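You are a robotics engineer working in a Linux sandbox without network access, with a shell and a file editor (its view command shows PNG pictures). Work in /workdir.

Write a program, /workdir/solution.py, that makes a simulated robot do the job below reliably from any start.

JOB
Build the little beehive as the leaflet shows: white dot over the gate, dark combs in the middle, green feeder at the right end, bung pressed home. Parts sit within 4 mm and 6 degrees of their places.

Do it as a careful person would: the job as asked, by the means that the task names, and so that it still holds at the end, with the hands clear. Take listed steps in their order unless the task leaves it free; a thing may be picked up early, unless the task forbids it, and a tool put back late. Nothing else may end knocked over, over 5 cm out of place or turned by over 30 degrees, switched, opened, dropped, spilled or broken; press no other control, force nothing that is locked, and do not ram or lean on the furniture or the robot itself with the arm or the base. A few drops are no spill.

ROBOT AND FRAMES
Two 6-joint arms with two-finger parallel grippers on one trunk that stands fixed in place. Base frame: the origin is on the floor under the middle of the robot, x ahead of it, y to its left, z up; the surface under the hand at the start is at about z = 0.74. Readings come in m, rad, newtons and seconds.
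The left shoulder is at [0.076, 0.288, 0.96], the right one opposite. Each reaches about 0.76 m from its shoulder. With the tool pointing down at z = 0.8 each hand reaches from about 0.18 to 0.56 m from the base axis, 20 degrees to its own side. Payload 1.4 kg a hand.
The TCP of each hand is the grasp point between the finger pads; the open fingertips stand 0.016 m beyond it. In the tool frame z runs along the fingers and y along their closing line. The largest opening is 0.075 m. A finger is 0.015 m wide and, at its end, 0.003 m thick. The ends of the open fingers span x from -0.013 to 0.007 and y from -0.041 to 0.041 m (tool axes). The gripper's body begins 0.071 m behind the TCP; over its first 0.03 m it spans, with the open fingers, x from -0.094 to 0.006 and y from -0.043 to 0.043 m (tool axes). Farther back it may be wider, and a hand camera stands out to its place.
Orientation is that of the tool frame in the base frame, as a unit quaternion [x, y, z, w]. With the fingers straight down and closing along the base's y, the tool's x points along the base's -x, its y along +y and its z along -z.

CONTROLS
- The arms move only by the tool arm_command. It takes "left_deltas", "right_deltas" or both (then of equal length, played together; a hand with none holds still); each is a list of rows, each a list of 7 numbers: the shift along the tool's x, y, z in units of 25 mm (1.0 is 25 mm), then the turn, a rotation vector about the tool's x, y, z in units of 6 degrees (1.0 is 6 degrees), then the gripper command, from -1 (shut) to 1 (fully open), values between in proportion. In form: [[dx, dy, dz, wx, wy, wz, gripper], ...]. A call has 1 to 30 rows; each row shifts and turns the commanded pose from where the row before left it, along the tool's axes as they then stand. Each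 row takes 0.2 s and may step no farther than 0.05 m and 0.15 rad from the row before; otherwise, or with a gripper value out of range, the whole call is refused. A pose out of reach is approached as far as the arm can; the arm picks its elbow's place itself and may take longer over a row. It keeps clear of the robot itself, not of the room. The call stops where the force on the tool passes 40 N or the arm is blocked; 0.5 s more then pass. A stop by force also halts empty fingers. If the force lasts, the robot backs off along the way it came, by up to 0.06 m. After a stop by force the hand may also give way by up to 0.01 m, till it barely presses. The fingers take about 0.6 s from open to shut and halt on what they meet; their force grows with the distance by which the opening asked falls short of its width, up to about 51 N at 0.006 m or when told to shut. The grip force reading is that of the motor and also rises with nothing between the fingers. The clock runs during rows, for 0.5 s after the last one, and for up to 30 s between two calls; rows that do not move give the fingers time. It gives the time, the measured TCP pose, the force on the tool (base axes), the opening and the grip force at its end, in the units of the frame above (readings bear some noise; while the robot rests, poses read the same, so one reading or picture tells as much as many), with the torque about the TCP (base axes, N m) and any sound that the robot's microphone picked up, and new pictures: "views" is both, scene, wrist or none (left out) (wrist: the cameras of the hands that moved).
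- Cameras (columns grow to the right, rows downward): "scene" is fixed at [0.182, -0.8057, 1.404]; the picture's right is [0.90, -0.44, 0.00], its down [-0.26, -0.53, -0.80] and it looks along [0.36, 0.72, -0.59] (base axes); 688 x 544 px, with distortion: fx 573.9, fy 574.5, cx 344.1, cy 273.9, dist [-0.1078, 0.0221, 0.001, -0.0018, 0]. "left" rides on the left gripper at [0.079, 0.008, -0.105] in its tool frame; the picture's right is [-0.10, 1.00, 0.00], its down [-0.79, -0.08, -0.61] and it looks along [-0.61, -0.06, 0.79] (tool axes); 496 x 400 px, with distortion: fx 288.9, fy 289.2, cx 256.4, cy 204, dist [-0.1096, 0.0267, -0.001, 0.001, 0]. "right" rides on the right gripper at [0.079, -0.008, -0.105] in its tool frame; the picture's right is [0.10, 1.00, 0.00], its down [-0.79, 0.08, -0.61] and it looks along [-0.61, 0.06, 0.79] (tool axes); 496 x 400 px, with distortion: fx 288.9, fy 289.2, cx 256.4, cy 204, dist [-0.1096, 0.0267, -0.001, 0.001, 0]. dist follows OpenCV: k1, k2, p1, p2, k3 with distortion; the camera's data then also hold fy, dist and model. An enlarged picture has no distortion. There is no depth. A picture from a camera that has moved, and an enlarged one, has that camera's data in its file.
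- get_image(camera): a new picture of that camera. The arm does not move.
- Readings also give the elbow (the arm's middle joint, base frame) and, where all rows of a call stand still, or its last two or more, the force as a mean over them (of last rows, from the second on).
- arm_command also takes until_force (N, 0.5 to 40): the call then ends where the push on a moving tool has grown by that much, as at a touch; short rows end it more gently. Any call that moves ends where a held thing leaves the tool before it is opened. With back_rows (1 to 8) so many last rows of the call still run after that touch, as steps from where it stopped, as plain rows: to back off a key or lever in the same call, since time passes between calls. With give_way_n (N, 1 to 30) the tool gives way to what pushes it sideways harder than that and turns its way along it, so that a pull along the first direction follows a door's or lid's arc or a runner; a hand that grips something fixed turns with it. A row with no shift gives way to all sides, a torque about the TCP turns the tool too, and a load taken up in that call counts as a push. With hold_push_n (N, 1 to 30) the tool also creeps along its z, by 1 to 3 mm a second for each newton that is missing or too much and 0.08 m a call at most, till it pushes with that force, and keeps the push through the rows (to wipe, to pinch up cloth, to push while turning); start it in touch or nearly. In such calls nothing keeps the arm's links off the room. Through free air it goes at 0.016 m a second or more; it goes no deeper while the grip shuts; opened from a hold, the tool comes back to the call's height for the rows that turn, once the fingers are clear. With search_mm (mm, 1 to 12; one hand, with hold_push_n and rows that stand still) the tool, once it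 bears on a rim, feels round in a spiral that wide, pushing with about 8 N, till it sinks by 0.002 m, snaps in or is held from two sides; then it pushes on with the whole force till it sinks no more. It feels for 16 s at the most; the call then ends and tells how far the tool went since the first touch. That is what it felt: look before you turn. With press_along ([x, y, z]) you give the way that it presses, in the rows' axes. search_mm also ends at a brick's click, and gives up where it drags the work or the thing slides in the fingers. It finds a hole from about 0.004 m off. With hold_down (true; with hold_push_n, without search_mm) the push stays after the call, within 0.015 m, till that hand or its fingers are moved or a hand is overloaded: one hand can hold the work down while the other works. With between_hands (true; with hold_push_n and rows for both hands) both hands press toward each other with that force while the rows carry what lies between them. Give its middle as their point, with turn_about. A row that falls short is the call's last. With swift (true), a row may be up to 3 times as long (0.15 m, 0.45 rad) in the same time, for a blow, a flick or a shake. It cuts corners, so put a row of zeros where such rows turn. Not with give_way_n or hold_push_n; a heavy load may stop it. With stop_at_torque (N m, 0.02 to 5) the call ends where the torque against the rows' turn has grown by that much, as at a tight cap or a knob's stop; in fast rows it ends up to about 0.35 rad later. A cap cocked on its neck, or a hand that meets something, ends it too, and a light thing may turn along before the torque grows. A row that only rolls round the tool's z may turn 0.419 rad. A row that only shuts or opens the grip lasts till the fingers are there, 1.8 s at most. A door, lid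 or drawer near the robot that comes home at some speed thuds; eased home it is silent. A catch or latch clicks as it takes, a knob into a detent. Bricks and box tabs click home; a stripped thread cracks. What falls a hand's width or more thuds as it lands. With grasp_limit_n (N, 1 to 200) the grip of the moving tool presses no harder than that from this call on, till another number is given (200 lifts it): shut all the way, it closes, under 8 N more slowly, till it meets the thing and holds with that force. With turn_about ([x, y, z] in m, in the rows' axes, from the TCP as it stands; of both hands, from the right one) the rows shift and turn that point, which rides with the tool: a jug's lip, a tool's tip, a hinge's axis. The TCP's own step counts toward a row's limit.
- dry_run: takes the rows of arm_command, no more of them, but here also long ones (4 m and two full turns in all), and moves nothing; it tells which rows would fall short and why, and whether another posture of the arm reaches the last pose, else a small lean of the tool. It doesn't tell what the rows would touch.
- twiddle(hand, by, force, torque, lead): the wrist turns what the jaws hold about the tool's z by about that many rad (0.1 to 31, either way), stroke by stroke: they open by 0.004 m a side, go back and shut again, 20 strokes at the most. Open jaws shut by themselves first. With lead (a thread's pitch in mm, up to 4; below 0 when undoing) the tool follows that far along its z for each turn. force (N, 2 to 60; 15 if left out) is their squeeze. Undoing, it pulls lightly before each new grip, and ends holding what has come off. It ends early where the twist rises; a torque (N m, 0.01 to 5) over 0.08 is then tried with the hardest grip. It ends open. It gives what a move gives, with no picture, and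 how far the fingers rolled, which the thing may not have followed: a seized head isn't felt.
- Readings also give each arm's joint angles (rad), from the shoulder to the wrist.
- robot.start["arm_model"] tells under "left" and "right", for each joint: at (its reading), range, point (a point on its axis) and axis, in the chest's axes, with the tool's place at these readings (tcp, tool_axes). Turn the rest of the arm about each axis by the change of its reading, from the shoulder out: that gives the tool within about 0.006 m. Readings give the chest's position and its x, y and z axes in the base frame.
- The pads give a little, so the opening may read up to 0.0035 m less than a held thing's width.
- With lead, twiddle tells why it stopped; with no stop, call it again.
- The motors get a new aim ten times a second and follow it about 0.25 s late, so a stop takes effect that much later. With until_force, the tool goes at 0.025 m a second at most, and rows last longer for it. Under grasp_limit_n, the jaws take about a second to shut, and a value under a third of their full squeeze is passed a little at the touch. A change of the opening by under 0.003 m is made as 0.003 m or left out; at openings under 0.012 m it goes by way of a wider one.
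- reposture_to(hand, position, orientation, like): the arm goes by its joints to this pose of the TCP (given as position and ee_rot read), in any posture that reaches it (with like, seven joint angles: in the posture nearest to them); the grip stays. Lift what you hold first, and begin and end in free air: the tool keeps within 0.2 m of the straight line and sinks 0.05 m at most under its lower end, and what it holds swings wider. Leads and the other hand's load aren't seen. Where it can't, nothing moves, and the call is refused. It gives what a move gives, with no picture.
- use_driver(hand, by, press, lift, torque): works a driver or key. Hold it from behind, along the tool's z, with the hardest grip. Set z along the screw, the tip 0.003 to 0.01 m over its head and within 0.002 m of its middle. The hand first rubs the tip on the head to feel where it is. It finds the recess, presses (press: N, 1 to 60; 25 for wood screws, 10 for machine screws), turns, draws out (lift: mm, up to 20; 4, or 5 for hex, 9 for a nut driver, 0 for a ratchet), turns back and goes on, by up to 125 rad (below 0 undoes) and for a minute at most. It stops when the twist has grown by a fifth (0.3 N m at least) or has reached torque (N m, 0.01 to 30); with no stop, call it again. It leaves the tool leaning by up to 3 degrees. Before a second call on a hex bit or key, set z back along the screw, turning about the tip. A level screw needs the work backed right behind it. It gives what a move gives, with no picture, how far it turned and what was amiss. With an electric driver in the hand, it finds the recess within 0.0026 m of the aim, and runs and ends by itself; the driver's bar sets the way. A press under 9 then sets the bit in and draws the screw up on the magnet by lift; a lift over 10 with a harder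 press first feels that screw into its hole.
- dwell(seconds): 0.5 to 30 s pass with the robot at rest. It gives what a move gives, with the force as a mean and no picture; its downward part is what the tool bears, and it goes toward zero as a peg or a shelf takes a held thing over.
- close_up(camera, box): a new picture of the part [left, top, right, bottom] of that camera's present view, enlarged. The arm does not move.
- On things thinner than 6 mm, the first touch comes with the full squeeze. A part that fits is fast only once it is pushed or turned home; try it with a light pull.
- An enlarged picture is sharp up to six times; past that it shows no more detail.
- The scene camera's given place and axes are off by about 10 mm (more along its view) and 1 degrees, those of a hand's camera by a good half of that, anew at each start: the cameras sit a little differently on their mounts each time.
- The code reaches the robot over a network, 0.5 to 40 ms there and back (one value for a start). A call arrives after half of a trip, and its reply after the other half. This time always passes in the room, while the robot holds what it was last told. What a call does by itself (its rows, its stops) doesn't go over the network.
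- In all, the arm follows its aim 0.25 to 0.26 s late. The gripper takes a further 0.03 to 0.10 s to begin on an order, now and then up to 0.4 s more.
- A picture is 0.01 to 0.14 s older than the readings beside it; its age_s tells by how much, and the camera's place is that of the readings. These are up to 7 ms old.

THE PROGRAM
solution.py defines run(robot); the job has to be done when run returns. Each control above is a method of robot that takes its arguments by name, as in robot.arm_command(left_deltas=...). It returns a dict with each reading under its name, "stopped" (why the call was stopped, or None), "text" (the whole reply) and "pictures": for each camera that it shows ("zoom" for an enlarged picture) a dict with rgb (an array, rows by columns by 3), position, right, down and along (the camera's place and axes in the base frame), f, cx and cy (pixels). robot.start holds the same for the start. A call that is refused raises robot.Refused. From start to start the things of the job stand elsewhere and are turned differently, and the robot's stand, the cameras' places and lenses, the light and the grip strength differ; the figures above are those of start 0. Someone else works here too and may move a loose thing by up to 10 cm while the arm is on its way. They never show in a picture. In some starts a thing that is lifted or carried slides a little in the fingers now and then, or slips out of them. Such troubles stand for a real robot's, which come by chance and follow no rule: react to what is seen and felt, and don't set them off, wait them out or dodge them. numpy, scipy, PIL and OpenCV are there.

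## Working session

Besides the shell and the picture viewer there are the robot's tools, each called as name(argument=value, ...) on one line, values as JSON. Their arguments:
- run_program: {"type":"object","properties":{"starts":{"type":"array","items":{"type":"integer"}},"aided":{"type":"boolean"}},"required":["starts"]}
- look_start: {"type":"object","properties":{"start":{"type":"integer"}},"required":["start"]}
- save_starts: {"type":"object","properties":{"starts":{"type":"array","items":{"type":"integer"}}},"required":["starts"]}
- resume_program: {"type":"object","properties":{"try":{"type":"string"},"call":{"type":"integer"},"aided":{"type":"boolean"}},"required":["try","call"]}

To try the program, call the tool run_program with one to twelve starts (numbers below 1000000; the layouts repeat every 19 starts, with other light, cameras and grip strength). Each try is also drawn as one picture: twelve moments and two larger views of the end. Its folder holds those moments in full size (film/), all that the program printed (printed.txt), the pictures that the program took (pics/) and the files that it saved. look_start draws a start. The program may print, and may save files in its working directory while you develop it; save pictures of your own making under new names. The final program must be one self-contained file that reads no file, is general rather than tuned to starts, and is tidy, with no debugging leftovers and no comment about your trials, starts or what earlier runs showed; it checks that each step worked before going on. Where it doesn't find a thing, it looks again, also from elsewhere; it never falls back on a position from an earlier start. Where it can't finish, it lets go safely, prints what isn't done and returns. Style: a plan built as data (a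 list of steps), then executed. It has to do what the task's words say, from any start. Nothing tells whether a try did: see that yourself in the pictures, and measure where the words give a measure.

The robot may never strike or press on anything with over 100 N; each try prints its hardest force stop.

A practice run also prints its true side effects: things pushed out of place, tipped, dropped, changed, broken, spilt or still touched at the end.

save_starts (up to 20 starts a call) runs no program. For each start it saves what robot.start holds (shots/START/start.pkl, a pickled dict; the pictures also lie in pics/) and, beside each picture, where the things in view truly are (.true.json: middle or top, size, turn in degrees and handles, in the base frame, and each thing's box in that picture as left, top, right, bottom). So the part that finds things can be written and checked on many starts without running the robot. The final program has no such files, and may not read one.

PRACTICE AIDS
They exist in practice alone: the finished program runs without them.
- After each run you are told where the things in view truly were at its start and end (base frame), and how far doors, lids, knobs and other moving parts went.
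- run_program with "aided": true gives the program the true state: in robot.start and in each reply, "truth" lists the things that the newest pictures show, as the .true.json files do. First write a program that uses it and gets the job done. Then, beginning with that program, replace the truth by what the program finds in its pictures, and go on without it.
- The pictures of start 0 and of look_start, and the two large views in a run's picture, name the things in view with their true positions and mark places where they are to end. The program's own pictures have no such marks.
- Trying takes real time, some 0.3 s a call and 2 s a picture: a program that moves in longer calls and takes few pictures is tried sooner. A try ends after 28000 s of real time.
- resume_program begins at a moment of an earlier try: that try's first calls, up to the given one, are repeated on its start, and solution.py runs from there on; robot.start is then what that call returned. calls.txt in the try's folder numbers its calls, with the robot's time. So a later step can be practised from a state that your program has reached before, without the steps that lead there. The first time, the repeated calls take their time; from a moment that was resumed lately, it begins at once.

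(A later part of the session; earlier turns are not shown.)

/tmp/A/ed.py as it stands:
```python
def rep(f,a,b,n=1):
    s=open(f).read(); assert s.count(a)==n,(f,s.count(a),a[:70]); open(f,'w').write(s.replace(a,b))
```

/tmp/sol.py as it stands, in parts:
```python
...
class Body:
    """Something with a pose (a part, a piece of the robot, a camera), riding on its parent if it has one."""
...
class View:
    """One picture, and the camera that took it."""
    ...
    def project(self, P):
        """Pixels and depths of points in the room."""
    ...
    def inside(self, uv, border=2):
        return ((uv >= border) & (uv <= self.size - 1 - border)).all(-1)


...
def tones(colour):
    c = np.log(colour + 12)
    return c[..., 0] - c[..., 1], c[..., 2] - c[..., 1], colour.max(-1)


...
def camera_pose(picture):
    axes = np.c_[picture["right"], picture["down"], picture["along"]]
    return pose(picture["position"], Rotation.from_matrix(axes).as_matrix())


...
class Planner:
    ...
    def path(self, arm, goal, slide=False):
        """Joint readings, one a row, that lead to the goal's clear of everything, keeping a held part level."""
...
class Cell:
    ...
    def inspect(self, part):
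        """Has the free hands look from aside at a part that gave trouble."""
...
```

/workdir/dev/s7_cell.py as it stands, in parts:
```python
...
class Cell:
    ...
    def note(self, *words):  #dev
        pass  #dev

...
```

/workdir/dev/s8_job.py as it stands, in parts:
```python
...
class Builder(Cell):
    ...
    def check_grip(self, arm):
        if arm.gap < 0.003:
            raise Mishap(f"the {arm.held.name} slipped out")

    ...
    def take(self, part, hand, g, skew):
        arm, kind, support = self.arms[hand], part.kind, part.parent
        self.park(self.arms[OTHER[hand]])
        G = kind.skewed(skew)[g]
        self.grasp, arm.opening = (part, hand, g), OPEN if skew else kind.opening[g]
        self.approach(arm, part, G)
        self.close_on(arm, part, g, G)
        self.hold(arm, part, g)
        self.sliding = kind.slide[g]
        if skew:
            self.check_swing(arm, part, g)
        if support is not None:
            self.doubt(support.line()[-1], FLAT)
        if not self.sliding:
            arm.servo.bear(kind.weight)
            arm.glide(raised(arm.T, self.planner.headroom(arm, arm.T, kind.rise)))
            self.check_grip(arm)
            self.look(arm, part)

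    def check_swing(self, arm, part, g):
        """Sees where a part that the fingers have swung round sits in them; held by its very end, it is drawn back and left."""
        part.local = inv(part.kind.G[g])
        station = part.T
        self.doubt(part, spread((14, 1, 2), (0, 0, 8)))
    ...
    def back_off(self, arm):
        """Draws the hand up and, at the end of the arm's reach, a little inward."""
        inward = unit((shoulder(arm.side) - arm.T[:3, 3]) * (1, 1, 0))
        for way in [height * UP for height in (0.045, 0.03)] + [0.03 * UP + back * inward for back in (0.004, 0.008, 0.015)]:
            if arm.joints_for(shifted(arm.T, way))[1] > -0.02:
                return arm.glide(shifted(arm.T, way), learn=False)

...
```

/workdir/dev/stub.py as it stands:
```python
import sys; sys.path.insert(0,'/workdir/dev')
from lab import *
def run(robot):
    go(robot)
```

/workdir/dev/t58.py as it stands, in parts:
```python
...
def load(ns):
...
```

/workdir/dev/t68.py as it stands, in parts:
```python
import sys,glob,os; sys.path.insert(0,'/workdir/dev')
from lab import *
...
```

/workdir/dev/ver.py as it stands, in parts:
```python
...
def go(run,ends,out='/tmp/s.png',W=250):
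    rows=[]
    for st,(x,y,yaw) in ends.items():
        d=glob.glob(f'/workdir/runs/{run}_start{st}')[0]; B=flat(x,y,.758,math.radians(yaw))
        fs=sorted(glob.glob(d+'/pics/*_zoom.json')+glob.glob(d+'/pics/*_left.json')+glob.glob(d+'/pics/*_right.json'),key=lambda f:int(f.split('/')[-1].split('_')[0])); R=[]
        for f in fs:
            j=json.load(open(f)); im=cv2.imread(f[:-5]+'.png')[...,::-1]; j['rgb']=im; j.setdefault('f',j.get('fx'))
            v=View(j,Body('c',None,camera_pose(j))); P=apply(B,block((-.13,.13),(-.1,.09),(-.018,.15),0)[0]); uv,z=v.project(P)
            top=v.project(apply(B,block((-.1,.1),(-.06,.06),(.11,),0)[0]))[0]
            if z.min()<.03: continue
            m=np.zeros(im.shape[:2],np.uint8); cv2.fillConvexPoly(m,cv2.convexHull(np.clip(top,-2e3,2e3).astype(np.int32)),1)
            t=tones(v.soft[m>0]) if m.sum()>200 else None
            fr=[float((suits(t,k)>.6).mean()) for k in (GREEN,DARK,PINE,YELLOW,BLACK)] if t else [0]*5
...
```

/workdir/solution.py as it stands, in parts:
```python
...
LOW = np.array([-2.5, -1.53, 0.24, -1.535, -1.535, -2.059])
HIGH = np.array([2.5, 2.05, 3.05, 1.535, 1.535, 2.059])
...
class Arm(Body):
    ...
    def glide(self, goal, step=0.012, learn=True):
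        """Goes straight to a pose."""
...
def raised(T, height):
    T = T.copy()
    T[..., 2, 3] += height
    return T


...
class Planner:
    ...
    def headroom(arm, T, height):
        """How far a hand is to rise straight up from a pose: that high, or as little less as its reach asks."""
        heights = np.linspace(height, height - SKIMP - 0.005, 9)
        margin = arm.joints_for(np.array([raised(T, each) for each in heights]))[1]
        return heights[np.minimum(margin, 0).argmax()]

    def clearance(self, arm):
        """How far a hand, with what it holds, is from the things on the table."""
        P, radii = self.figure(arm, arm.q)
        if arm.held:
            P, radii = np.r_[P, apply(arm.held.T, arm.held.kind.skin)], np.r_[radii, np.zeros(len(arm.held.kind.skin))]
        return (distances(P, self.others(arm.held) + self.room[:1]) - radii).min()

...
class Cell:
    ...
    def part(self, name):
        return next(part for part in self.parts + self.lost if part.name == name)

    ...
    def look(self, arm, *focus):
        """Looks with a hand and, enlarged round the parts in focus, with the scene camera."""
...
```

View /tmp/s.png

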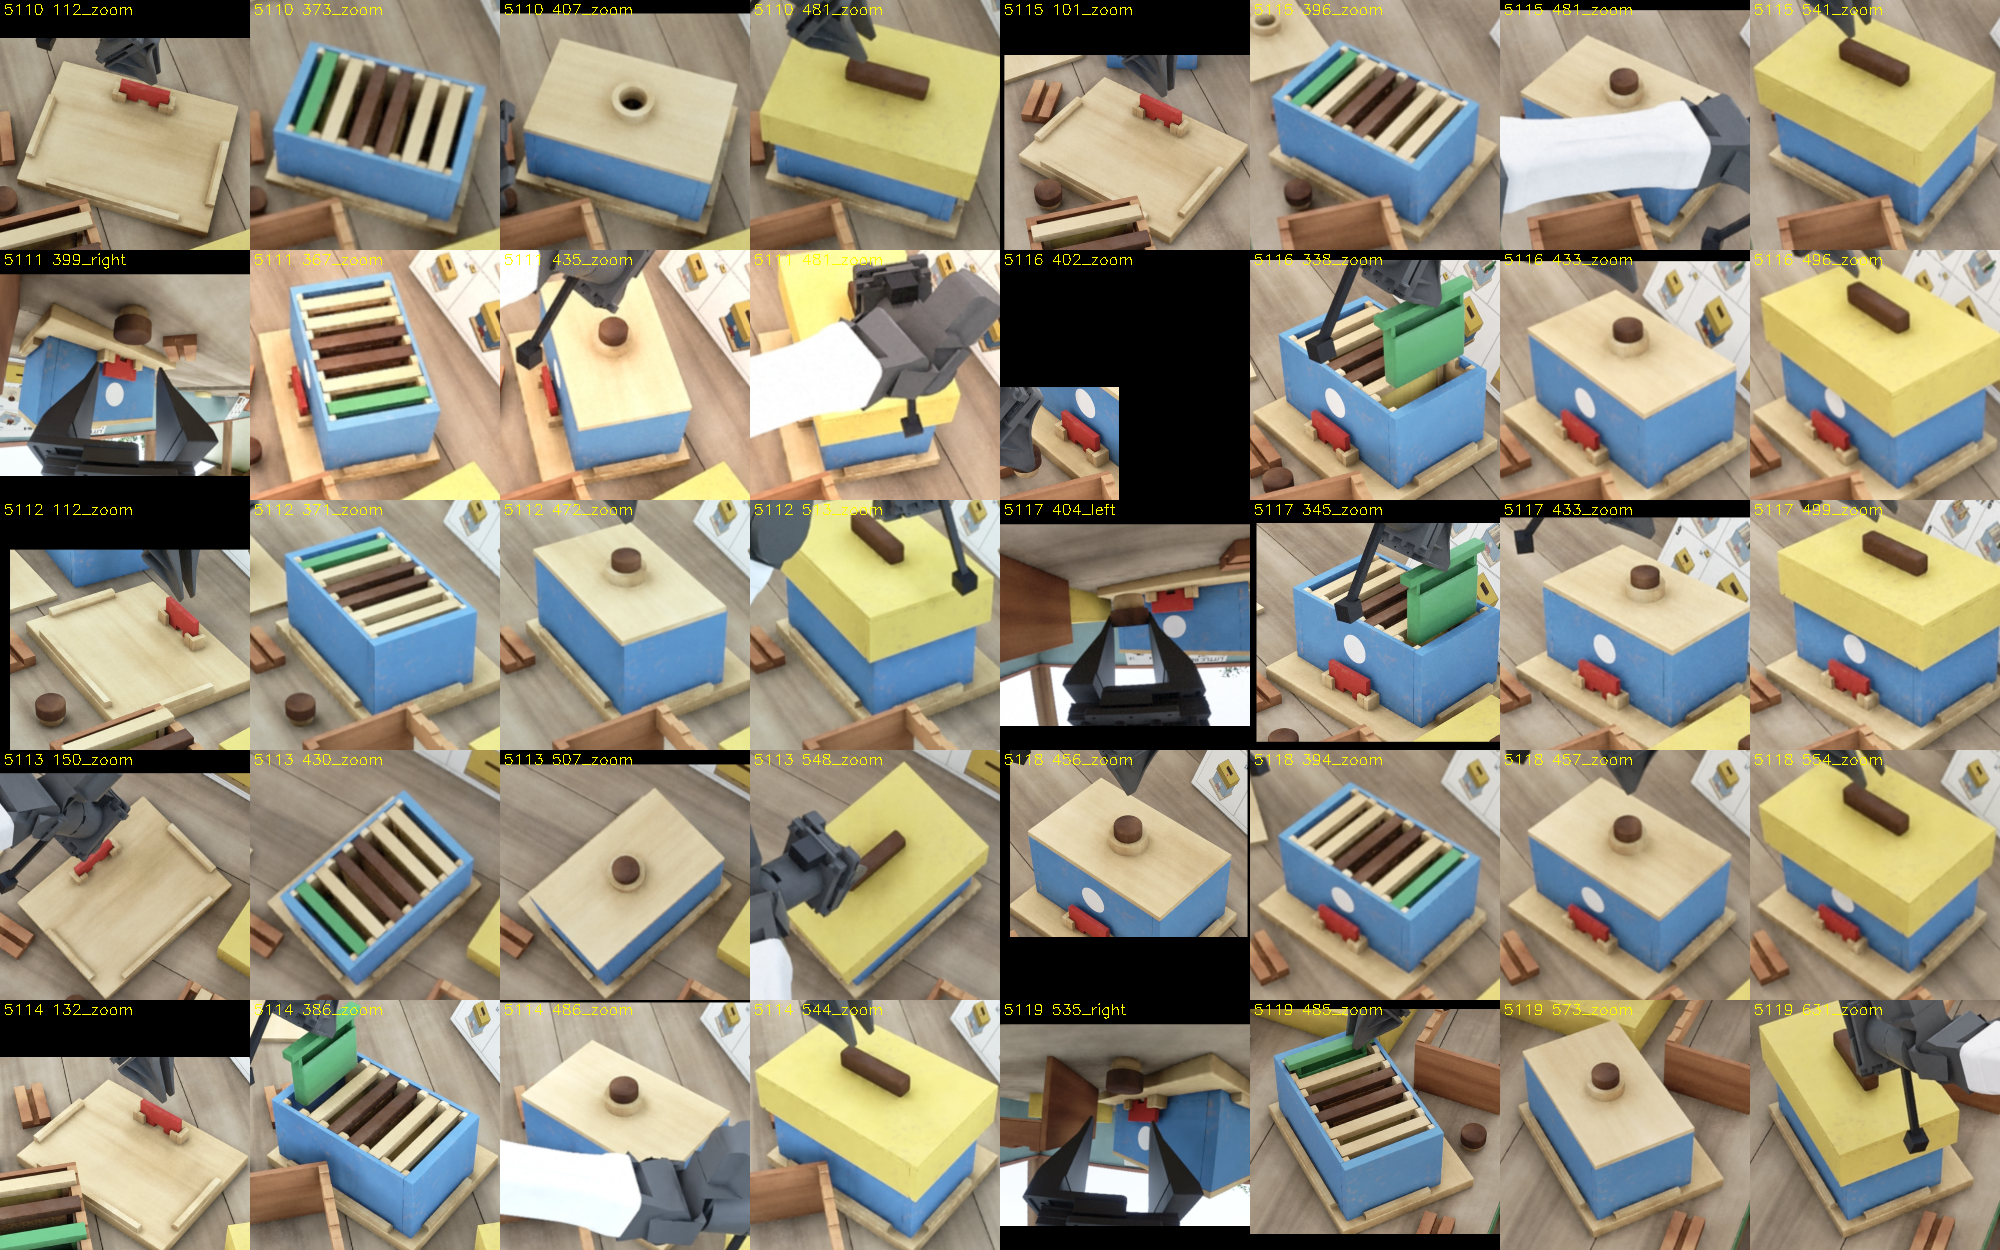

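```bash
cd /workdir/dev; export OMP_NUM_THREADS=1 OPENBLAS_NUM_THREADS=1; cat > verb.py <<'E'
# bung sheet: the sharpest late pictures of the bung's place, before the roof goes on
import sys,glob,json,cv2,numpy as np
sys.path.insert(0,'/workdir/dev')
from s8_job import *
def go(run,ends,W=190):
    rows=[]
    for st,(x,y,yaw) in ends.items():
        d=glob.glob(f'/workdir/runs/{run}_start{st}')[0]; c=np.array([x,y,.89]); R=[]
        for f in sorted(glob.glob(d+'/pics/*_zoom.json'),key=lambda f:int(f.split('/')[-1].split('_')[0]))[-45:]:
            j=json.load(open(f)); im=cv2.imread(f[:-5]+'.png'); j['rgb']=im[...,::-1]; j.setdefault('f',j.get('fx'))
            v=View(j,Body('c',None,camera_pose(j))); uv,z=v.project(c[None]); h=.06*j['f']/z[0]
            if not v.inside(c[None]@np.eye(3) if 0 else uv,0).all(): continue
            M=np.array([[W/2/h,0,W/2-uv[0,0]*W/2/h],[0,W/2/h,W/2-uv[0,1]*W/2/h]]); o=cv2.warpAffine(im,M,(W,W))
            t=tones(cv2.GaussianBlur(o[...,::-1].astype('float32'),(0,0),1).reshape(-1,3)) if 0 else None
            b,g,r=cv2.GaussianBlur(o,(0,0),1.5).astype(float).transpose(2,0,1)+1
            brown=((r/g>1.25)&(r<170)&(g/b>1.05))[40:150,40:150].mean(); yellow=((g/b>1.6)&(r/g<1.2)).mean()
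            if brown>.04 and yellow<.25:
                o=(255*(o/255.)**.7).astype('uint8'); cv2.putText(o,f"{st} {f.split('/')[-1][:3]}",(3,14),0,.5,(0,255,255),1); R.append(o)
        R=R[-10:]; rows.append(np.hstack(R+[np.zeros((W,W,3),'uint8')]*(10-len(R))))
    cv2.imwrite('/tmp/s.png',np.vstack(rows))
E
python3 -c "
import verb
verb.go('062',{5110:(.599,-.087,147),5111:(.589,-.024,-99.5),5112:(.493,.027,92.5),5113:(.552,.006,162.5),5114:(.595,-.05,129.5),5115:(.56,.029,127),5116:(.597,.032,-75),5117:(.624,.044,-76.5),5118:(.567,.224,-74),5119:(.631,-.013,-43)})
"
python3 - <<'E'
from ed import rep
import inspect
print(inspect.getsource(rep))
E
```

```text
def rep(f,a,b,n=1):
    s=open(f).read(); assert s.count(a)==n,(f,s.count(a),a[:70]); open(f,'w').write(s.replace(a,b))
```

View /tmp/s.png

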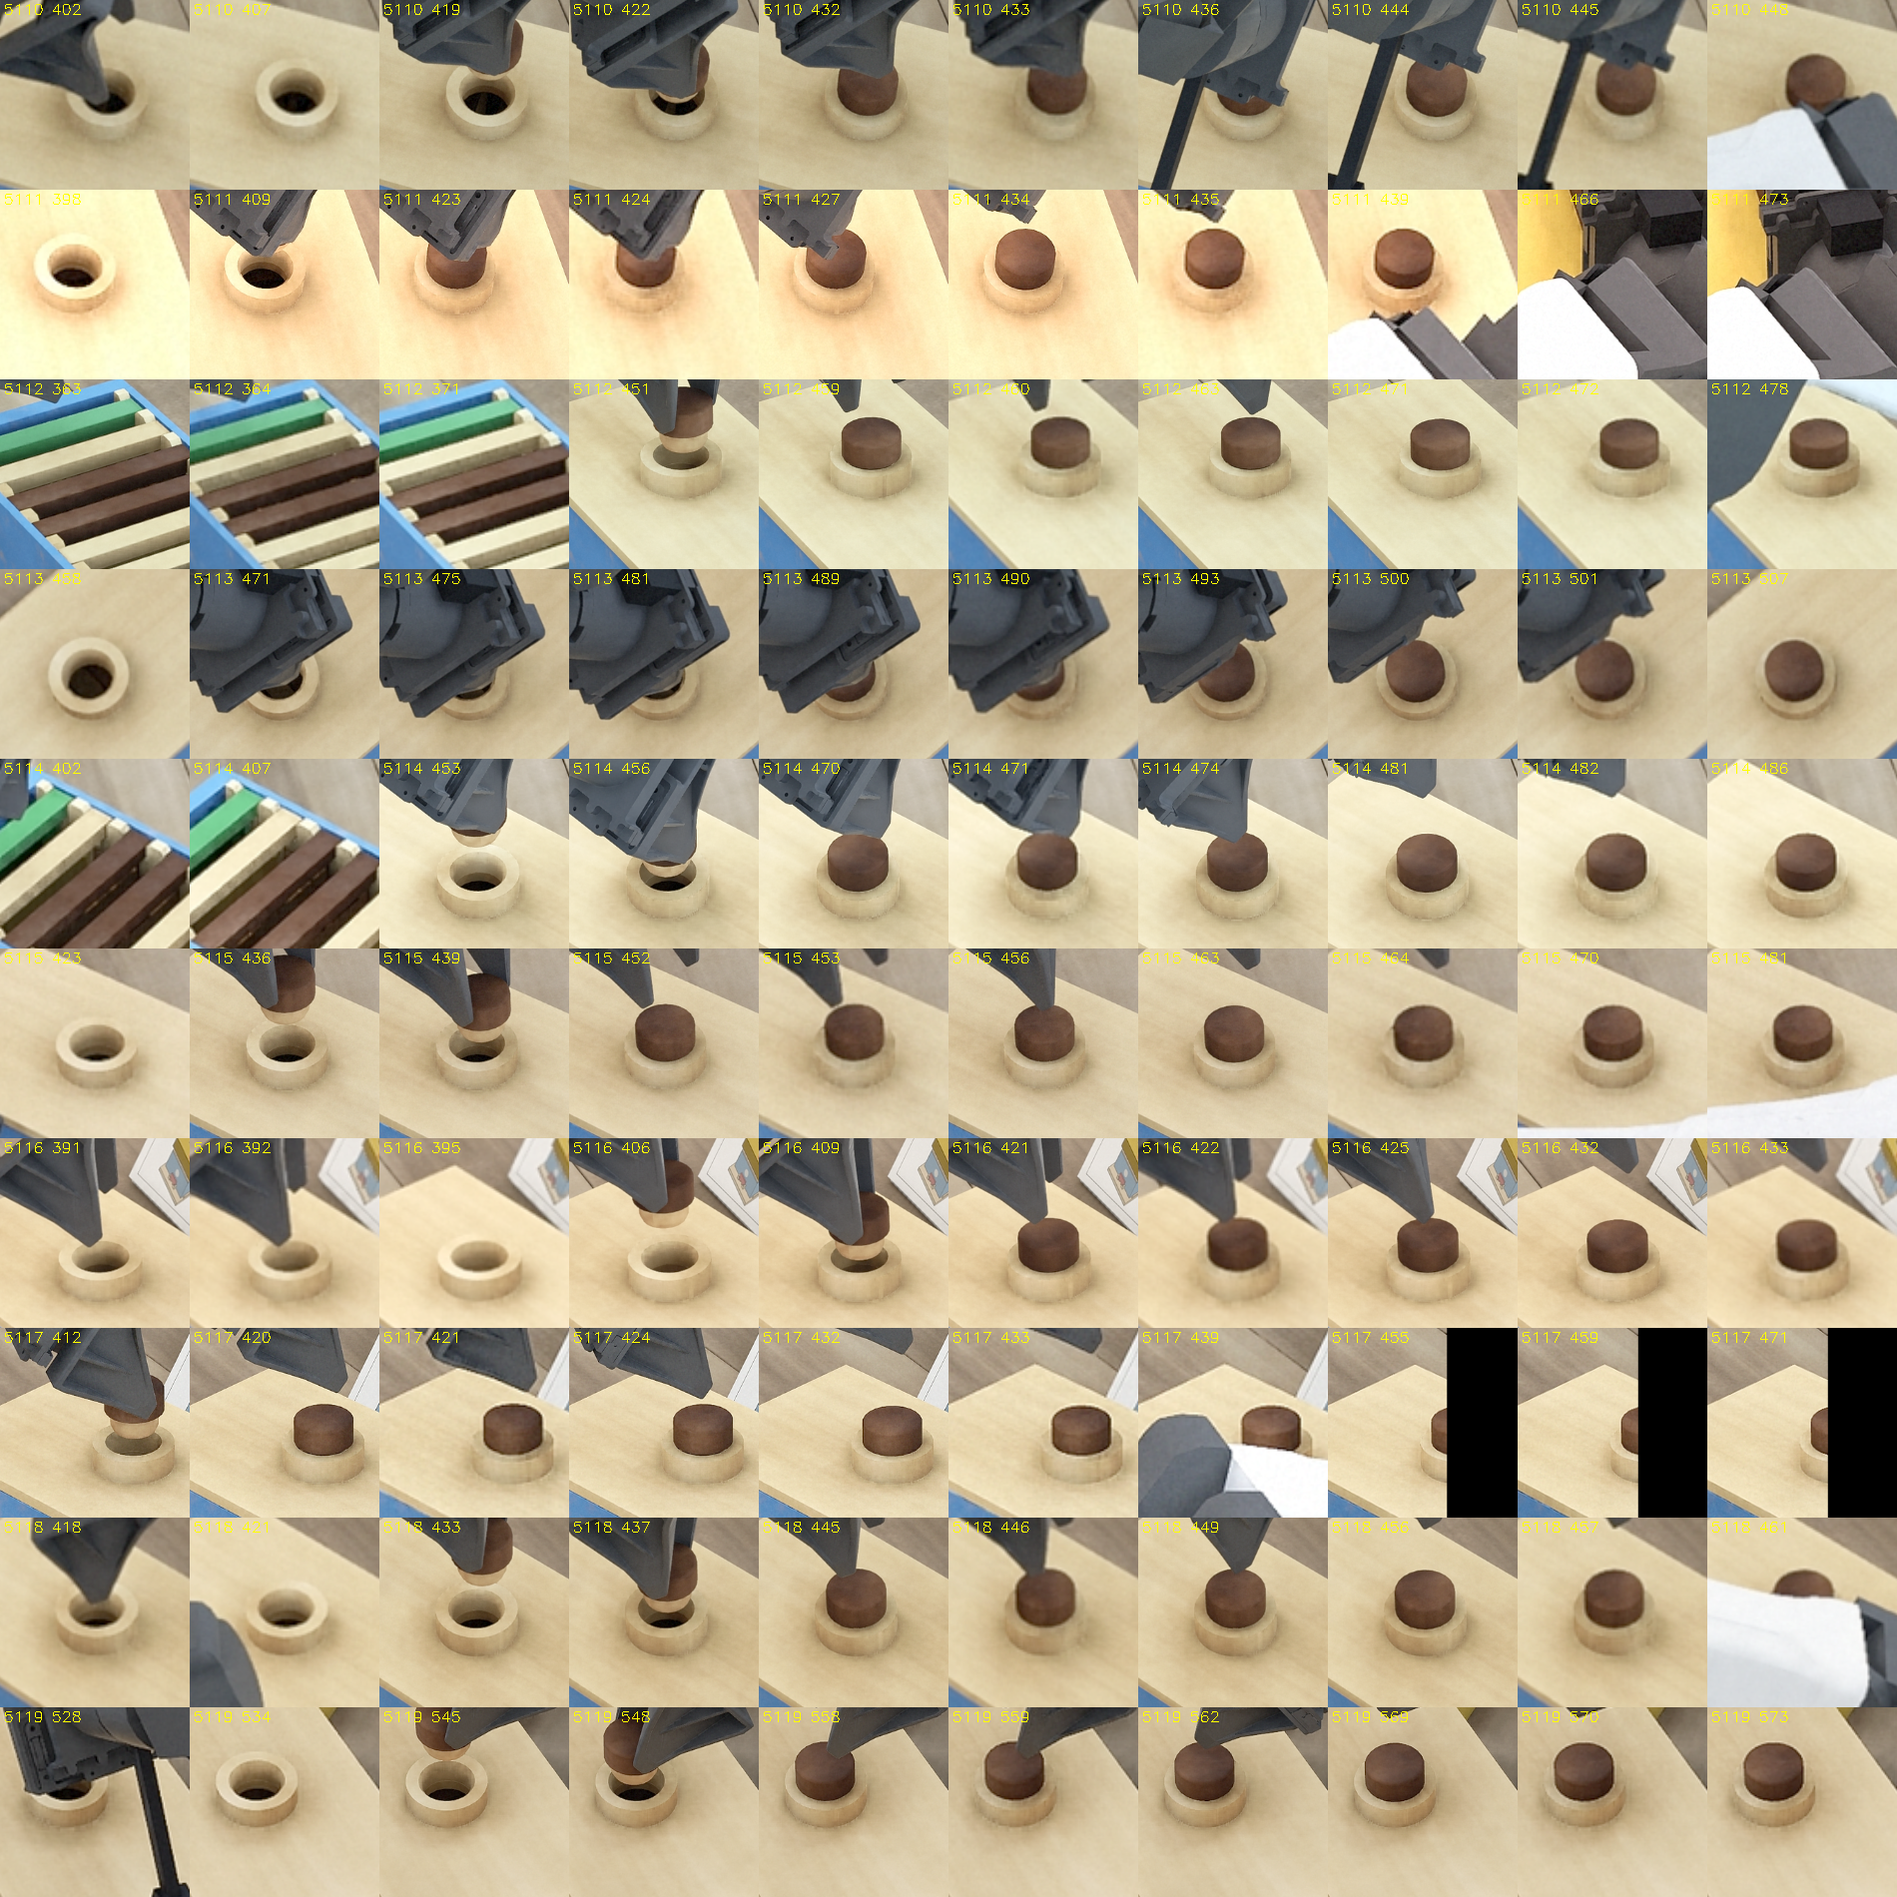

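```bash
cd /workdir/dev; python3 - <<'E'
from ed import rep
rep('s8_job.py','''            arm.glide(raised(arm.T, self.planner.headroom(arm, arm.T, kind.rise)))
            self.check_grip(arm)
            self.look(arm, part)
''','''            arm.glide(raised(arm.T, self.planner.headroom(arm, arm.T, kind.rise)))
            self.check_grip(arm)
            self.look(arm, part)
            self.note("lifted", part.name, round(1000 * self.planner.clearance(arm), 1), np.round(np.minimum(arm.q - LOW, HIGH - arm.q), 2).tolist(), arm.sagged)  #dev
            if self.planner.clearance(arm) < 0.005:
                self.back_off(arm)
                self.note("lifted again", round(1000 * self.planner.clearance(arm), 1))  #dev
''')
E
cp stub.py ../solution.py
```

```text
(no output)
```

run_program(starts=[5100,5138,5157,5176], aided=true)

```text
start 5100: the program ran to its end; ended at 954 s after 498 calls; force stops 0; side effects: none; picture: runs/063_start5100/film.png
truly, at the start (base frame, m): hive floor middle [0.664, 0.054, 0.758], turned -88.0 degrees; entrance gate middle [0.48, 0.104, 0.765], turned -88.0 degrees; hive box middle [0.737, 0.383, 0.795], turned 59.0 degrees; foundation frame middle [0.526, -0.189, 0.797], turned -93.0 degrees; foundation frame middle [0.52, -0.312, 0.797], turned -93.0 degrees; comb frame middle [0.524, -0.23, 0.797], turned -93.0 degrees; comb frame middle [0.516, -0.394, 0.797], turned -93.0 degrees; foundation frame middle [0.518, -0.353, 0.797], turned -93.0 degrees; frame feeder middle [0.522, -0.271, 0.797], turned -93.0 degrees; crown board middle [0.528, 0.34, 0.752], turned -90.0 degrees; hive roof middle [0.785, -0.306, 0.785], turned 175.0 degrees; cork bung middle [0.478, -0.085, 0.755], turned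 69.0 degrees; gate block middle [0.48, 0.104, 0.748], turned -88.0 degrees; frame rack middle [0.521, -0.292, 0.789], turned -93.0 degrees
truly, at the end (base frame, m): hive floor middle [0.619, -0.023, 0.758], turned -45.0 degrees; entrance gate middle [0.571, -0.07, 0.778], turned -45.0 degrees; hive box middle [0.631, -0.012, 0.813], turned -45.0 degrees; hive roof middle [0.631, -0.011, 0.901], turned -46.0 degrees; frame rack middle [0.522, -0.292, 0.789], turned -93.0 degrees; gate block middle [0.48, 0.104, 0.748], turned -88.0 degrees
The beehive is built.

start 5138: the program ran to its end; ended at 1282 s after 605 calls; force stops 0; side effects: hv rack tipped; hv rack is still touched; picture: runs/063_start5138/film.png
truly, at the start (base frame, m): hive floor middle [0.664, 0.054, 0.758], turned -88.0 degrees; entrance gate middle [0.48, 0.104, 0.765], turned -88.0 degrees; hive box middle [0.737, 0.383, 0.795], turned 59.0 degrees; foundation frame middle [0.526, -0.189, 0.797], turned -93.0 degrees; foundation frame middle [0.52, -0.312, 0.797], turned -93.0 degrees; comb frame middle [0.524, -0.23, 0.797], turned -93.0 degrees; comb frame middle [0.516, -0.394, 0.797], turned -93.0 degrees; foundation frame middle [0.518, -0.353, 0.797], turned -93.0 degrees; frame feeder middle [0.522, -0.271, 0.797], turned -93.0 degrees; crown board middle [0.528, 0.34, 0.752], turned -90.0 degrees; hive roof middle [0.785, -0.306, 0.785], turned 175.0 degrees; cork bung middle [0.478, -0.085, 0.755], turned 69.0 degrees; gate block middle [0.48, 0.104, 0.748], turned -88.0 degrees; frame rack middle [0.521, -0.292, 0.789], turned -93.0 degrees
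truly, at the end (base frame, m): hive floor middle [0.616, -0.022, 0.758], turned -43.0 degrees; entrance gate middle [0.571, -0.072, 0.778], turned 138.0 degrees; hive box middle [0.628, -0.009, 0.813], turned -43.0 degrees; hive roof middle [0.629, -0.008, 0.901], turned -43.0 degrees; frame rack middle [0.195, -0.386, 0.928], turned -80.0 degrees; gate block middle [0.479, 0.103, 0.748], turned -88.0 degrees
The beehive is built.

start 5157: the program ran to its end; ended at 951 s after 488 calls; force stops 0; side effects: none; picture: runs/063_start5157/film.png
truly, at the start (base frame, m): hive floor middle [0.664, 0.054, 0.758], turned -88.0 degrees; entrance gate middle [0.48, 0.104, 0.765], turned -88.0 degrees; hive box middle [0.737, 0.383, 0.795], turned 59.0 degrees; foundation frame middle [0.526, -0.189, 0.797], turned -93.0 degrees; foundation frame middle [0.52, -0.312, 0.797], turned -93.0 degrees; comb frame middle [0.524, -0.23, 0.797], turned -93.0 degrees; comb frame middle [0.516, -0.394, 0.797], turned -93.0 degrees; foundation frame middle [0.518, -0.353, 0.797], turned -93.0 degrees; frame feeder middle [0.522, -0.271, 0.797], turned -93.0 degrees; crown board middle [0.528, 0.34, 0.752], turned -90.0 degrees; hive roof middle [0.785, -0.306, 0.785], turned 175.0 degrees; cork bung middle [0.478, -0.085, 0.755], turned 69.0 degrees; gate block middle [0.48, 0.104, 0.748], turned -88.0 degrees; frame rack middle [0.521, -0.292, 0.789], turned -93.0 degrees
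truly, at the end (base frame, m): hive floor middle [0.618, -0.025, 0.758], turned -43.0 degrees; entrance gate middle [0.573, -0.074, 0.778], turned -43.0 degrees; hive box middle [0.63, -0.013, 0.813], turned -43.0 degrees; hive roof middle [0.632, -0.013, 0.901], turned -44.0 degrees; frame rack middle [0.511, -0.293, 0.789], turned -91.0 degrees
The beehive is built.

start 5176: the program ran to its end; ended at 944 s after 485 calls; force stops 0; side effects: none; picture: runs/063_start5176/film.png
truly, at the start (base frame, m): hive floor middle [0.664, 0.054, 0.758], turned -88.0 degrees; entrance gate middle [0.48, 0.104, 0.765], turned -88.0 degrees; hive box middle [0.737, 0.383, 0.795], turned 59.0 degrees; foundation frame middle [0.526, -0.189, 0.797], turned -93.0 degrees; foundation frame middle [0.52, -0.312, 0.797], turned -93.0 degrees; comb frame middle [0.524, -0.23, 0.797], turned -93.0 degrees; comb frame middle [0.516, -0.394, 0.797], turned -93.0 degrees; foundation frame middle [0.518, -0.353, 0.797], turned -93.0 degrees; frame feeder middle [0.522, -0.271, 0.797], turned -93.0 degrees; crown board middle [0.528, 0.34, 0.752], turned -90.0 degrees; hive roof middle [0.785, -0.306, 0.785], turned 175.0 degrees; cork bung middle [0.478, -0.085, 0.755], turned 69.0 degrees; gate block middle [0.48, 0.104, 0.748], turned -88.0 degrees; frame rack middle [0.521, -0.292, 0.789], turned -93.0 degrees
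truly, at the end (base frame, m): hive floor middle [0.616, -0.023, 0.758], turned -44.0 degrees; entrance gate middle [0.569, -0.072, 0.778], turned -44.0 degrees; hive box middle [0.628, -0.01, 0.813], turned -44.0 degrees; hive roof middle [0.626, -0.011, 0.901], turned -44.0 degrees; frame rack middle [0.523, -0.292, 0.789], turned -93.0 degrees
The beehive is built.
```

```bash
cd /workdir; cp dev/cand4.py solution.py; for d in runs/063*; do echo $d; grep -h "lifted\|MISHAP\|ROUTE roof\|END" $d/log.txt | cut -c1-170; done
```

```text
runs/063_start5100
[64 192s 252] lifted floor -0.1 [2.26, 0.85, 0.59, 0.72, 0.82, 1.16] False
[65 194s 254] lifted again 15.0
[86 230s 301] lifted gate 15.0 [2.32, 1.24, 1.3, 0.93, 0.6, 0.91] False
[117 280s 348] lifted box 15.0 [2.48, 0.92, 0.54, 0.94, 0.68, 1.3] False
[149 342s 407] lifted comb 15.0 [2.22, 1.65, 1.02, 1.52, 1.32, 1.97] False
[181 394s 455] lifted comb 15.0 [2.29, 1.62, 0.98, 1.53, 1.34, 1.86] False
[221 457s 510] lifted foundation 15.0 [2.34, 1.62, 0.98, 1.52, 1.43, 2.04] False
[258 518s 573] lifted foundation 15.0 [2.46, 1.62, 0.98, 1.53, 1.52, 2.01] False
[298 582s 652] lifted foundation 15.0 [2.16, 1.61, 0.98, 1.51, 1.25, 1.78] False
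[332 634s 726] lifted feeder 15.0 [2.4, 1.53, 0.89, 1.52, 1.43, 1.93] False
[371 710s 826] lifted crown board 15.0 [2.36, 0.87, 0.66, 0.19, 0.63, 0.18] False
[398 774s 899] lifted bung 15.0 [1.85, 1.54, 0.91, 1.19, 0.96, 1.5] False
[428 819s 973] ROUTE roof (785,-305,739,175) r62[16  0]=(350,-60,920,-100)l62[-39   0]>(631,-11,856,-45) 13.4
[438 837s 992] lifted roof 8.5 [2.49, 0.95, 0.61, 1.4, 1.48, 1.98] True
[498 954s 1145] END []
runs/063_start5138
[64 193s 251] lifted floor 0.3 [2.26, 0.85, 0.59, 0.71, 0.82, 1.16] False
[65 196s 254] lifted again 15.0
[91 255s 315] lifted gate 15.0 [1.86, 1.05, 0.87, 1.08, 0.87, 1.31] False
[123 317s 370] lifted box 15.0 [2.47, 0.94, 0.56, 0.96, 0.68, 1.3] False
[154 377s 426] lifted comb 15.0 [2.22, 1.65, 1.0, 1.51, 1.32, 1.96] False
[185 427s 474] lifted comb 15.0 [2.29, 1.61, 0.98, 1.52, 1.35, 1.87] False
[224 490s 530] lifted foundation 15.0 [2.34, 1.61, 0.98, 1.51, 1.43, 2.03] False
[266 560s 607] lifted foundation 15.0 [2.46, 1.61, 0.98, 1.51, 1.53, 2.02] False
[304 621s 685] lifted foundation 15.0 [2.16, 1.62, 0.99, 1.51, 1.24, 1.79] False
[336 671s 755] lifted feeder 15.0 [2.39, 1.49, 0.84, 1.52, 1.42, 1.94] False
[371 736s 835] lifted crown board 15.0 [2.36, 0.88, 0.68, 0.22, 0.61, 0.18] False
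[401 800s 917] lifted bung 15.0 [1.87, 1.54, 0.87, 1.12, 1.03, 1.58] False
[430 845s 982] ROUTE roof (787,-307,739,-5) r62[-16   0]=(350,-60,920,80)l62[39  0]>(629,-9,856,137) 13.3
[439 864s 998] MISHAP stopped in row 7 (right hand): the held thing left the tool; the commanded pose is now the measured one
[457 915s 1040] ROUTE roof (780,-307,740,-5) r70[-30   0]=(350,-60,920,80)l62[30  0]>(629,-9,856,137) 15.2
[466 939s 1065] MISHAP stopped in row 13 (right hand): the arm was blocked (hand on something outside); the commanded pose is now the measured one
[467 942s 1069] MISHAP stopped in row 10 (right hand): the arm was blocked (hand on something outside); the commanded pose is now the measured one
[503 1020s 1188] ROUTE roof (725,-307,850,-5) =(350,-60,920,80)l62[30  0]>(629,-9,856,137) 10.5
[605 1282s 1462] END []
runs/063_start5157
[61 189s 243] lifted floor 8.0 [2.29, 0.82, 0.48, 0.46, 0.75, 0.87] False
[83 228s 291] lifted gate 15.0 [2.32, 1.25, 1.32, 0.94, 0.59, 0.92] False
[114 278s 337] lifted box 15.0 [2.47, 0.89, 0.46, 0.89, 0.67, 1.29] False
[152 352s 404] lifted comb 15.0 [2.22, 1.66, 1.03, 1.53, 1.3, 1.97] False
[188 411s 459] lifted comb 15.0 [2.29, 1.61, 0.97, 1.53, 1.35, 1.86] False
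[219 460s 504] lifted foundation 15.0 [2.34, 1.63, 0.98, 1.51, 1.42, 2.03] False
[254 518s 560] lifted foundation 15.0 [2.46, 1.62, 0.97, 1.5, 1.52, 2.02] False
[289 574s 637] lifted foundation 15.0 [2.17, 1.61, 0.98, 1.51, 1.25, 1.79] False
[320 622s 704] lifted feeder 15.0 [2.41, 1.48, 0.85, 1.53, 1.45, 1.93] False
[367 709s 809] lifted crown board 15.0 [2.36, 0.85, 0.62, 0.16, 0.63, 0.18] False
[397 777s 900] lifted bung 15.0 [1.82, 1.5, 1.0, 1.34, 0.85, 1.33] False
[425 822s 972] ROUTE roof (783,-304,739,-5) r70[-30   0]=(350,-60,920,80)l62[30  0]>(629,-9,855,136) 13.3
[435 842s 992] lifted roof -7.5 [2.5, 1.09, 0.98, 1.32, 1.48, 1.99] True
[436 846s 995] lifted again 15.0
[488 950s 1126] END []
runs/063_start5176
[61 189s 246] lifted floor 10.8 [2.29, 0.83, 0.49, 0.45, 0.74, 0.86] False
[84 229s 296] lifted gate 15.0 [2.32, 1.26, 1.33, 0.95, 0.59, 0.91] False
[112 273s 338] lifted box 15.0 [2.48, 0.92, 0.52, 0.92, 0.68, 1.29] False
[144 338s 398] lifted comb 15.0 [2.22, 1.65, 1.01, 1.5, 1.32, 1.98] False
[184 403s 460] lifted comb 15.0 [2.29, 1.62, 0.98, 1.53, 1.34, 1.85] False
[221 463s 516] lifted foundation 15.0 [2.35, 1.63, 0.99, 1.51, 1.43, 2.04] False
[261 530s 587] lifted foundation 15.0 [2.46, 1.62, 0.98, 1.52, 1.53, 2.01] False
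[293 580s 656] lifted foundation 15.0 [2.17, 1.62, 0.99, 1.52, 1.25, 1.78] False
[327 633s 726] lifted feeder 15.0 [2.41, 1.53, 0.89, 1.53, 1.44, 1.93] False
[364 702s 808] lifted crown board 15.0 [2.36, 0.87, 0.68, 0.2, 0.63, 0.19] False
[395 774s 896] lifted bung 15.0 [1.88, 1.56, 0.84, 1.07, 1.08, 1.63] False
[422 816s 961] ROUTE roof (786,-306,739,-5) r62[-16   0]=(350,-60,920,80)l62[39  0]>(630,-8,856,136) 13.3
[433 836s 980] lifted roof 15.0 [2.49, 0.93, 0.56, 1.43, 1.49, 1.98] False
[485 944s 1127] END []
```

```bash
cd /workdir; awk '{n=substr($1,2)+0; if(n>=425 && n<=520) print}' runs/063_start5138/log.txt | grep -v "candidate\|tried" | cut -c1-260; ls runs/063_start5138 | grep state
```

```text
[425 841s 975] REPLY {'heard': 'snap'}
[425 841s 975] push [-1.6 -0.4 -0.5  0.8 -0.8  0.4] | err [0.1 0.4 0.5] t0
[429 845s 980]   o172  
[430 845s 981]   o174  
[430 845s 982] ROUTE roof (787,-307,739,-5) r62[-16   0]=(350,-60,920,80)l62[39  0]>(629,-9,856,137) 13.3
[433 856s 991]   o175  
[435 856s 992]   o176  
[437 861s 996] at grasp [-1.3 -0.1 -0.9 -0.   0.8  0.3]
[438 862s 997] gap 0.0218
[439 864s 998] MISHAP stopped in row 7 (right hand): the held thing left the tool; the commanded pose is now the measured one
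[441 865s 1000]   o178  
[445 880s 1009]   o179  
[446 880s 1011] best of roof [9.8] 423 [-7.1 -1.5  1.7 -0.   0.1 -0.2]
[446 880s 1011]   o180  
[450 890s 1021]   o181  
[456 908s 1035]   o183  
[457 915s 1040] ROUTE roof (780,-307,740,-5) r70[-30   0]=(350,-60,920,80)l62[30  0]>(629,-9,856,137) 15.2
[461 930s 1053]   o185  
[463 930s 1054]   o186  
[463 930s 1054] best of roof [9.1] 443 [ 0.  -0.1  0.   0.  -0.   0. ]
[463 930s 1055] best of roof [9.1 8.8 8.8 8.8 8.8 8.9 8.8] 442 [ 0.  -0.1  0.   0.  -0.   0. ]
[464 934s 1058] at grasp [ 1.7  0.3  0.8  0.1 -0.2  0. ]
[465 935s 1060] gap 0.0218
[466 939s 1065] MISHAP stopped in row 13 (right hand): the arm was blocked (hand on something outside); the commanded pose is now the measured one
[467 942s 1069] MISHAP stopped in row 10 (right hand): the arm was blocked (hand on something outside); the commanded pose is now the measured one
[470 947s 1076]   o188 rac:0.1/222/0.1 gat:0.0/21/0.2 roo:0.8/125/0.7 roof[ 2.2 -0.   3.  -0.  -0.6  0. ] BAD rack gate
[470 947s 1076]   o189 roo:0.8/125/0.7 roof[ 2.2 -0.   3.  -0.  -0.6  0. ] 
[470 947s 1076] stray rack
[471 947s 1078]   o190 flo:0.4/30/0.4 gat:0.0/12/0.3 roo:0.8/76/0.8 
[472 947s 1081] best of rack [1.5] 71 [  1.4 -25.8  -0.4  -1.2   0.5  -3.1]
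[473 947s 1082] best of rack [0.3] 16 [-4.9 -0.3 -1.7  0.1  0.1  3. ]
[474 947s 1083] best of rack [1.6] 63 [  0.3 -20.   -5.1  -2.1   2.2   2.8]
[475 947s 1084] best of rack [0.6] 37 [-0.2  1.  -0.3 -0.2  0.9 -3.6]
[476 947s 1085]   o191 flo:0.4/30/0.4 gat:0.0/12/0.3 roo:0.8/76/0.8 
[477 947s 1087] best of rack [1.4] 64 [  0.4 -27.   -1.5  -1.4   0.6  -2.8]
[478 947s 1088] best of rack [0.3] 16 [-2.4  4.4 -3.   0.3  0.3  3.6]
[479 947s 1089] best of rack [1.9] 75 [  1.4 -21.7  -6.5  -1.5   2.2   3.5]
[480 947s 1090] best of rack [0.5] 30 [-3.6  2.7  0.   0.2  1.7 -2.7]
[483 960s 1101]   o192 roo:0.6/20/0.6 
[483 960s 1102] best of rack [2.2] 15 [-3.9  0.3 -1.8 -0.4  0.6  7.8]
[485 966s 1109]   o193 roo:0.4/17/0.6 
[485 966s 1109] best of rack [2.7] 17 [-3.   6.8  1.8 -0.3  1.  -5.1]
[485 966s 1109] best of rack [3.2] 17 [-11.8   1.3   1.6   0.1   0.1  -0.6]
[485 966s 1110] best of rack [2.5] 12 [15.4  1.8  4.  -0.8 -1.2  1.3]
[487 972s 1118]   o194  
[489 977s 1126]   o195  
[491 983s 1134]   o196  
[493 988s 1142]   o197  
[495 994s 1149]   o198  
[497 998s 1157]   o199  
[501 1010s 1176]   o200 roo:0.8/282/0.7 rac:0.0/121/0.1 BAD rack
[501 1010s 1176]   o202 roo:0.8/282/0.7 
[501 1010s 1176] best of roof [7.6] 355 [ 0. -0. -0. -0.  0.  0.]
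[501 1010s 1176] best of roof [7.6] 355 [ 0. -0. -0. -0. -0.  0.]
[503 1020s 1188] ROUTE roof (725,-307,850,-5) =(350,-60,920,80)l62[30  0]>(629,-9,856,137) 10.5
[508 1037s 1211]   o204 gat:0.2/34/0.3 roo:0.8/121/0.7 rac:0.0/17/0.3 BAD gate block rack
[508 1037s 1211]   o206 roo:0.8/121/0.7 
[508 1037s 1211] best of roof [7.8] 192 [-0. -0. -0. -0.  0. -0.]
[508 1037s 1211] best of roof [7.9] 193 [ 0. -0. -0. -0.  0. -0.]
[512 1049s 1224]   o208 gat:0.2/34/0.4 roo:0.9/188/0.7 rac:0.1/18/0.3 BAD gate block rack
[512 1049s 1224]   o210 roo:0.9/188/0.7 
[512 1049s 1224] best of roof [8.1] 260 [ 0.  -0.1 -0.  -0.   0.  -0. ]
[512 1049s 1224] best of roof [8.2] 261 [ 0.  -0.1 -0.  -0.   0.  -0. ]
[514 1054s 1231] at grasp [ 1.3 -0.5  1.1  0.  -0.3 -0. ]
[515 1055s 1233] gap 0.0218
state110.pkl
state142.pkl
state174.pkl
state213.pkl
state254.pkl
state292.pkl
state31.pkl
state326.pkl
state357.pkl
state389.pkl
state417.pkl
state430.pkl
state446.pkl
state497.pkl
state53.pkl
state76.pkl
state77.pkl
```

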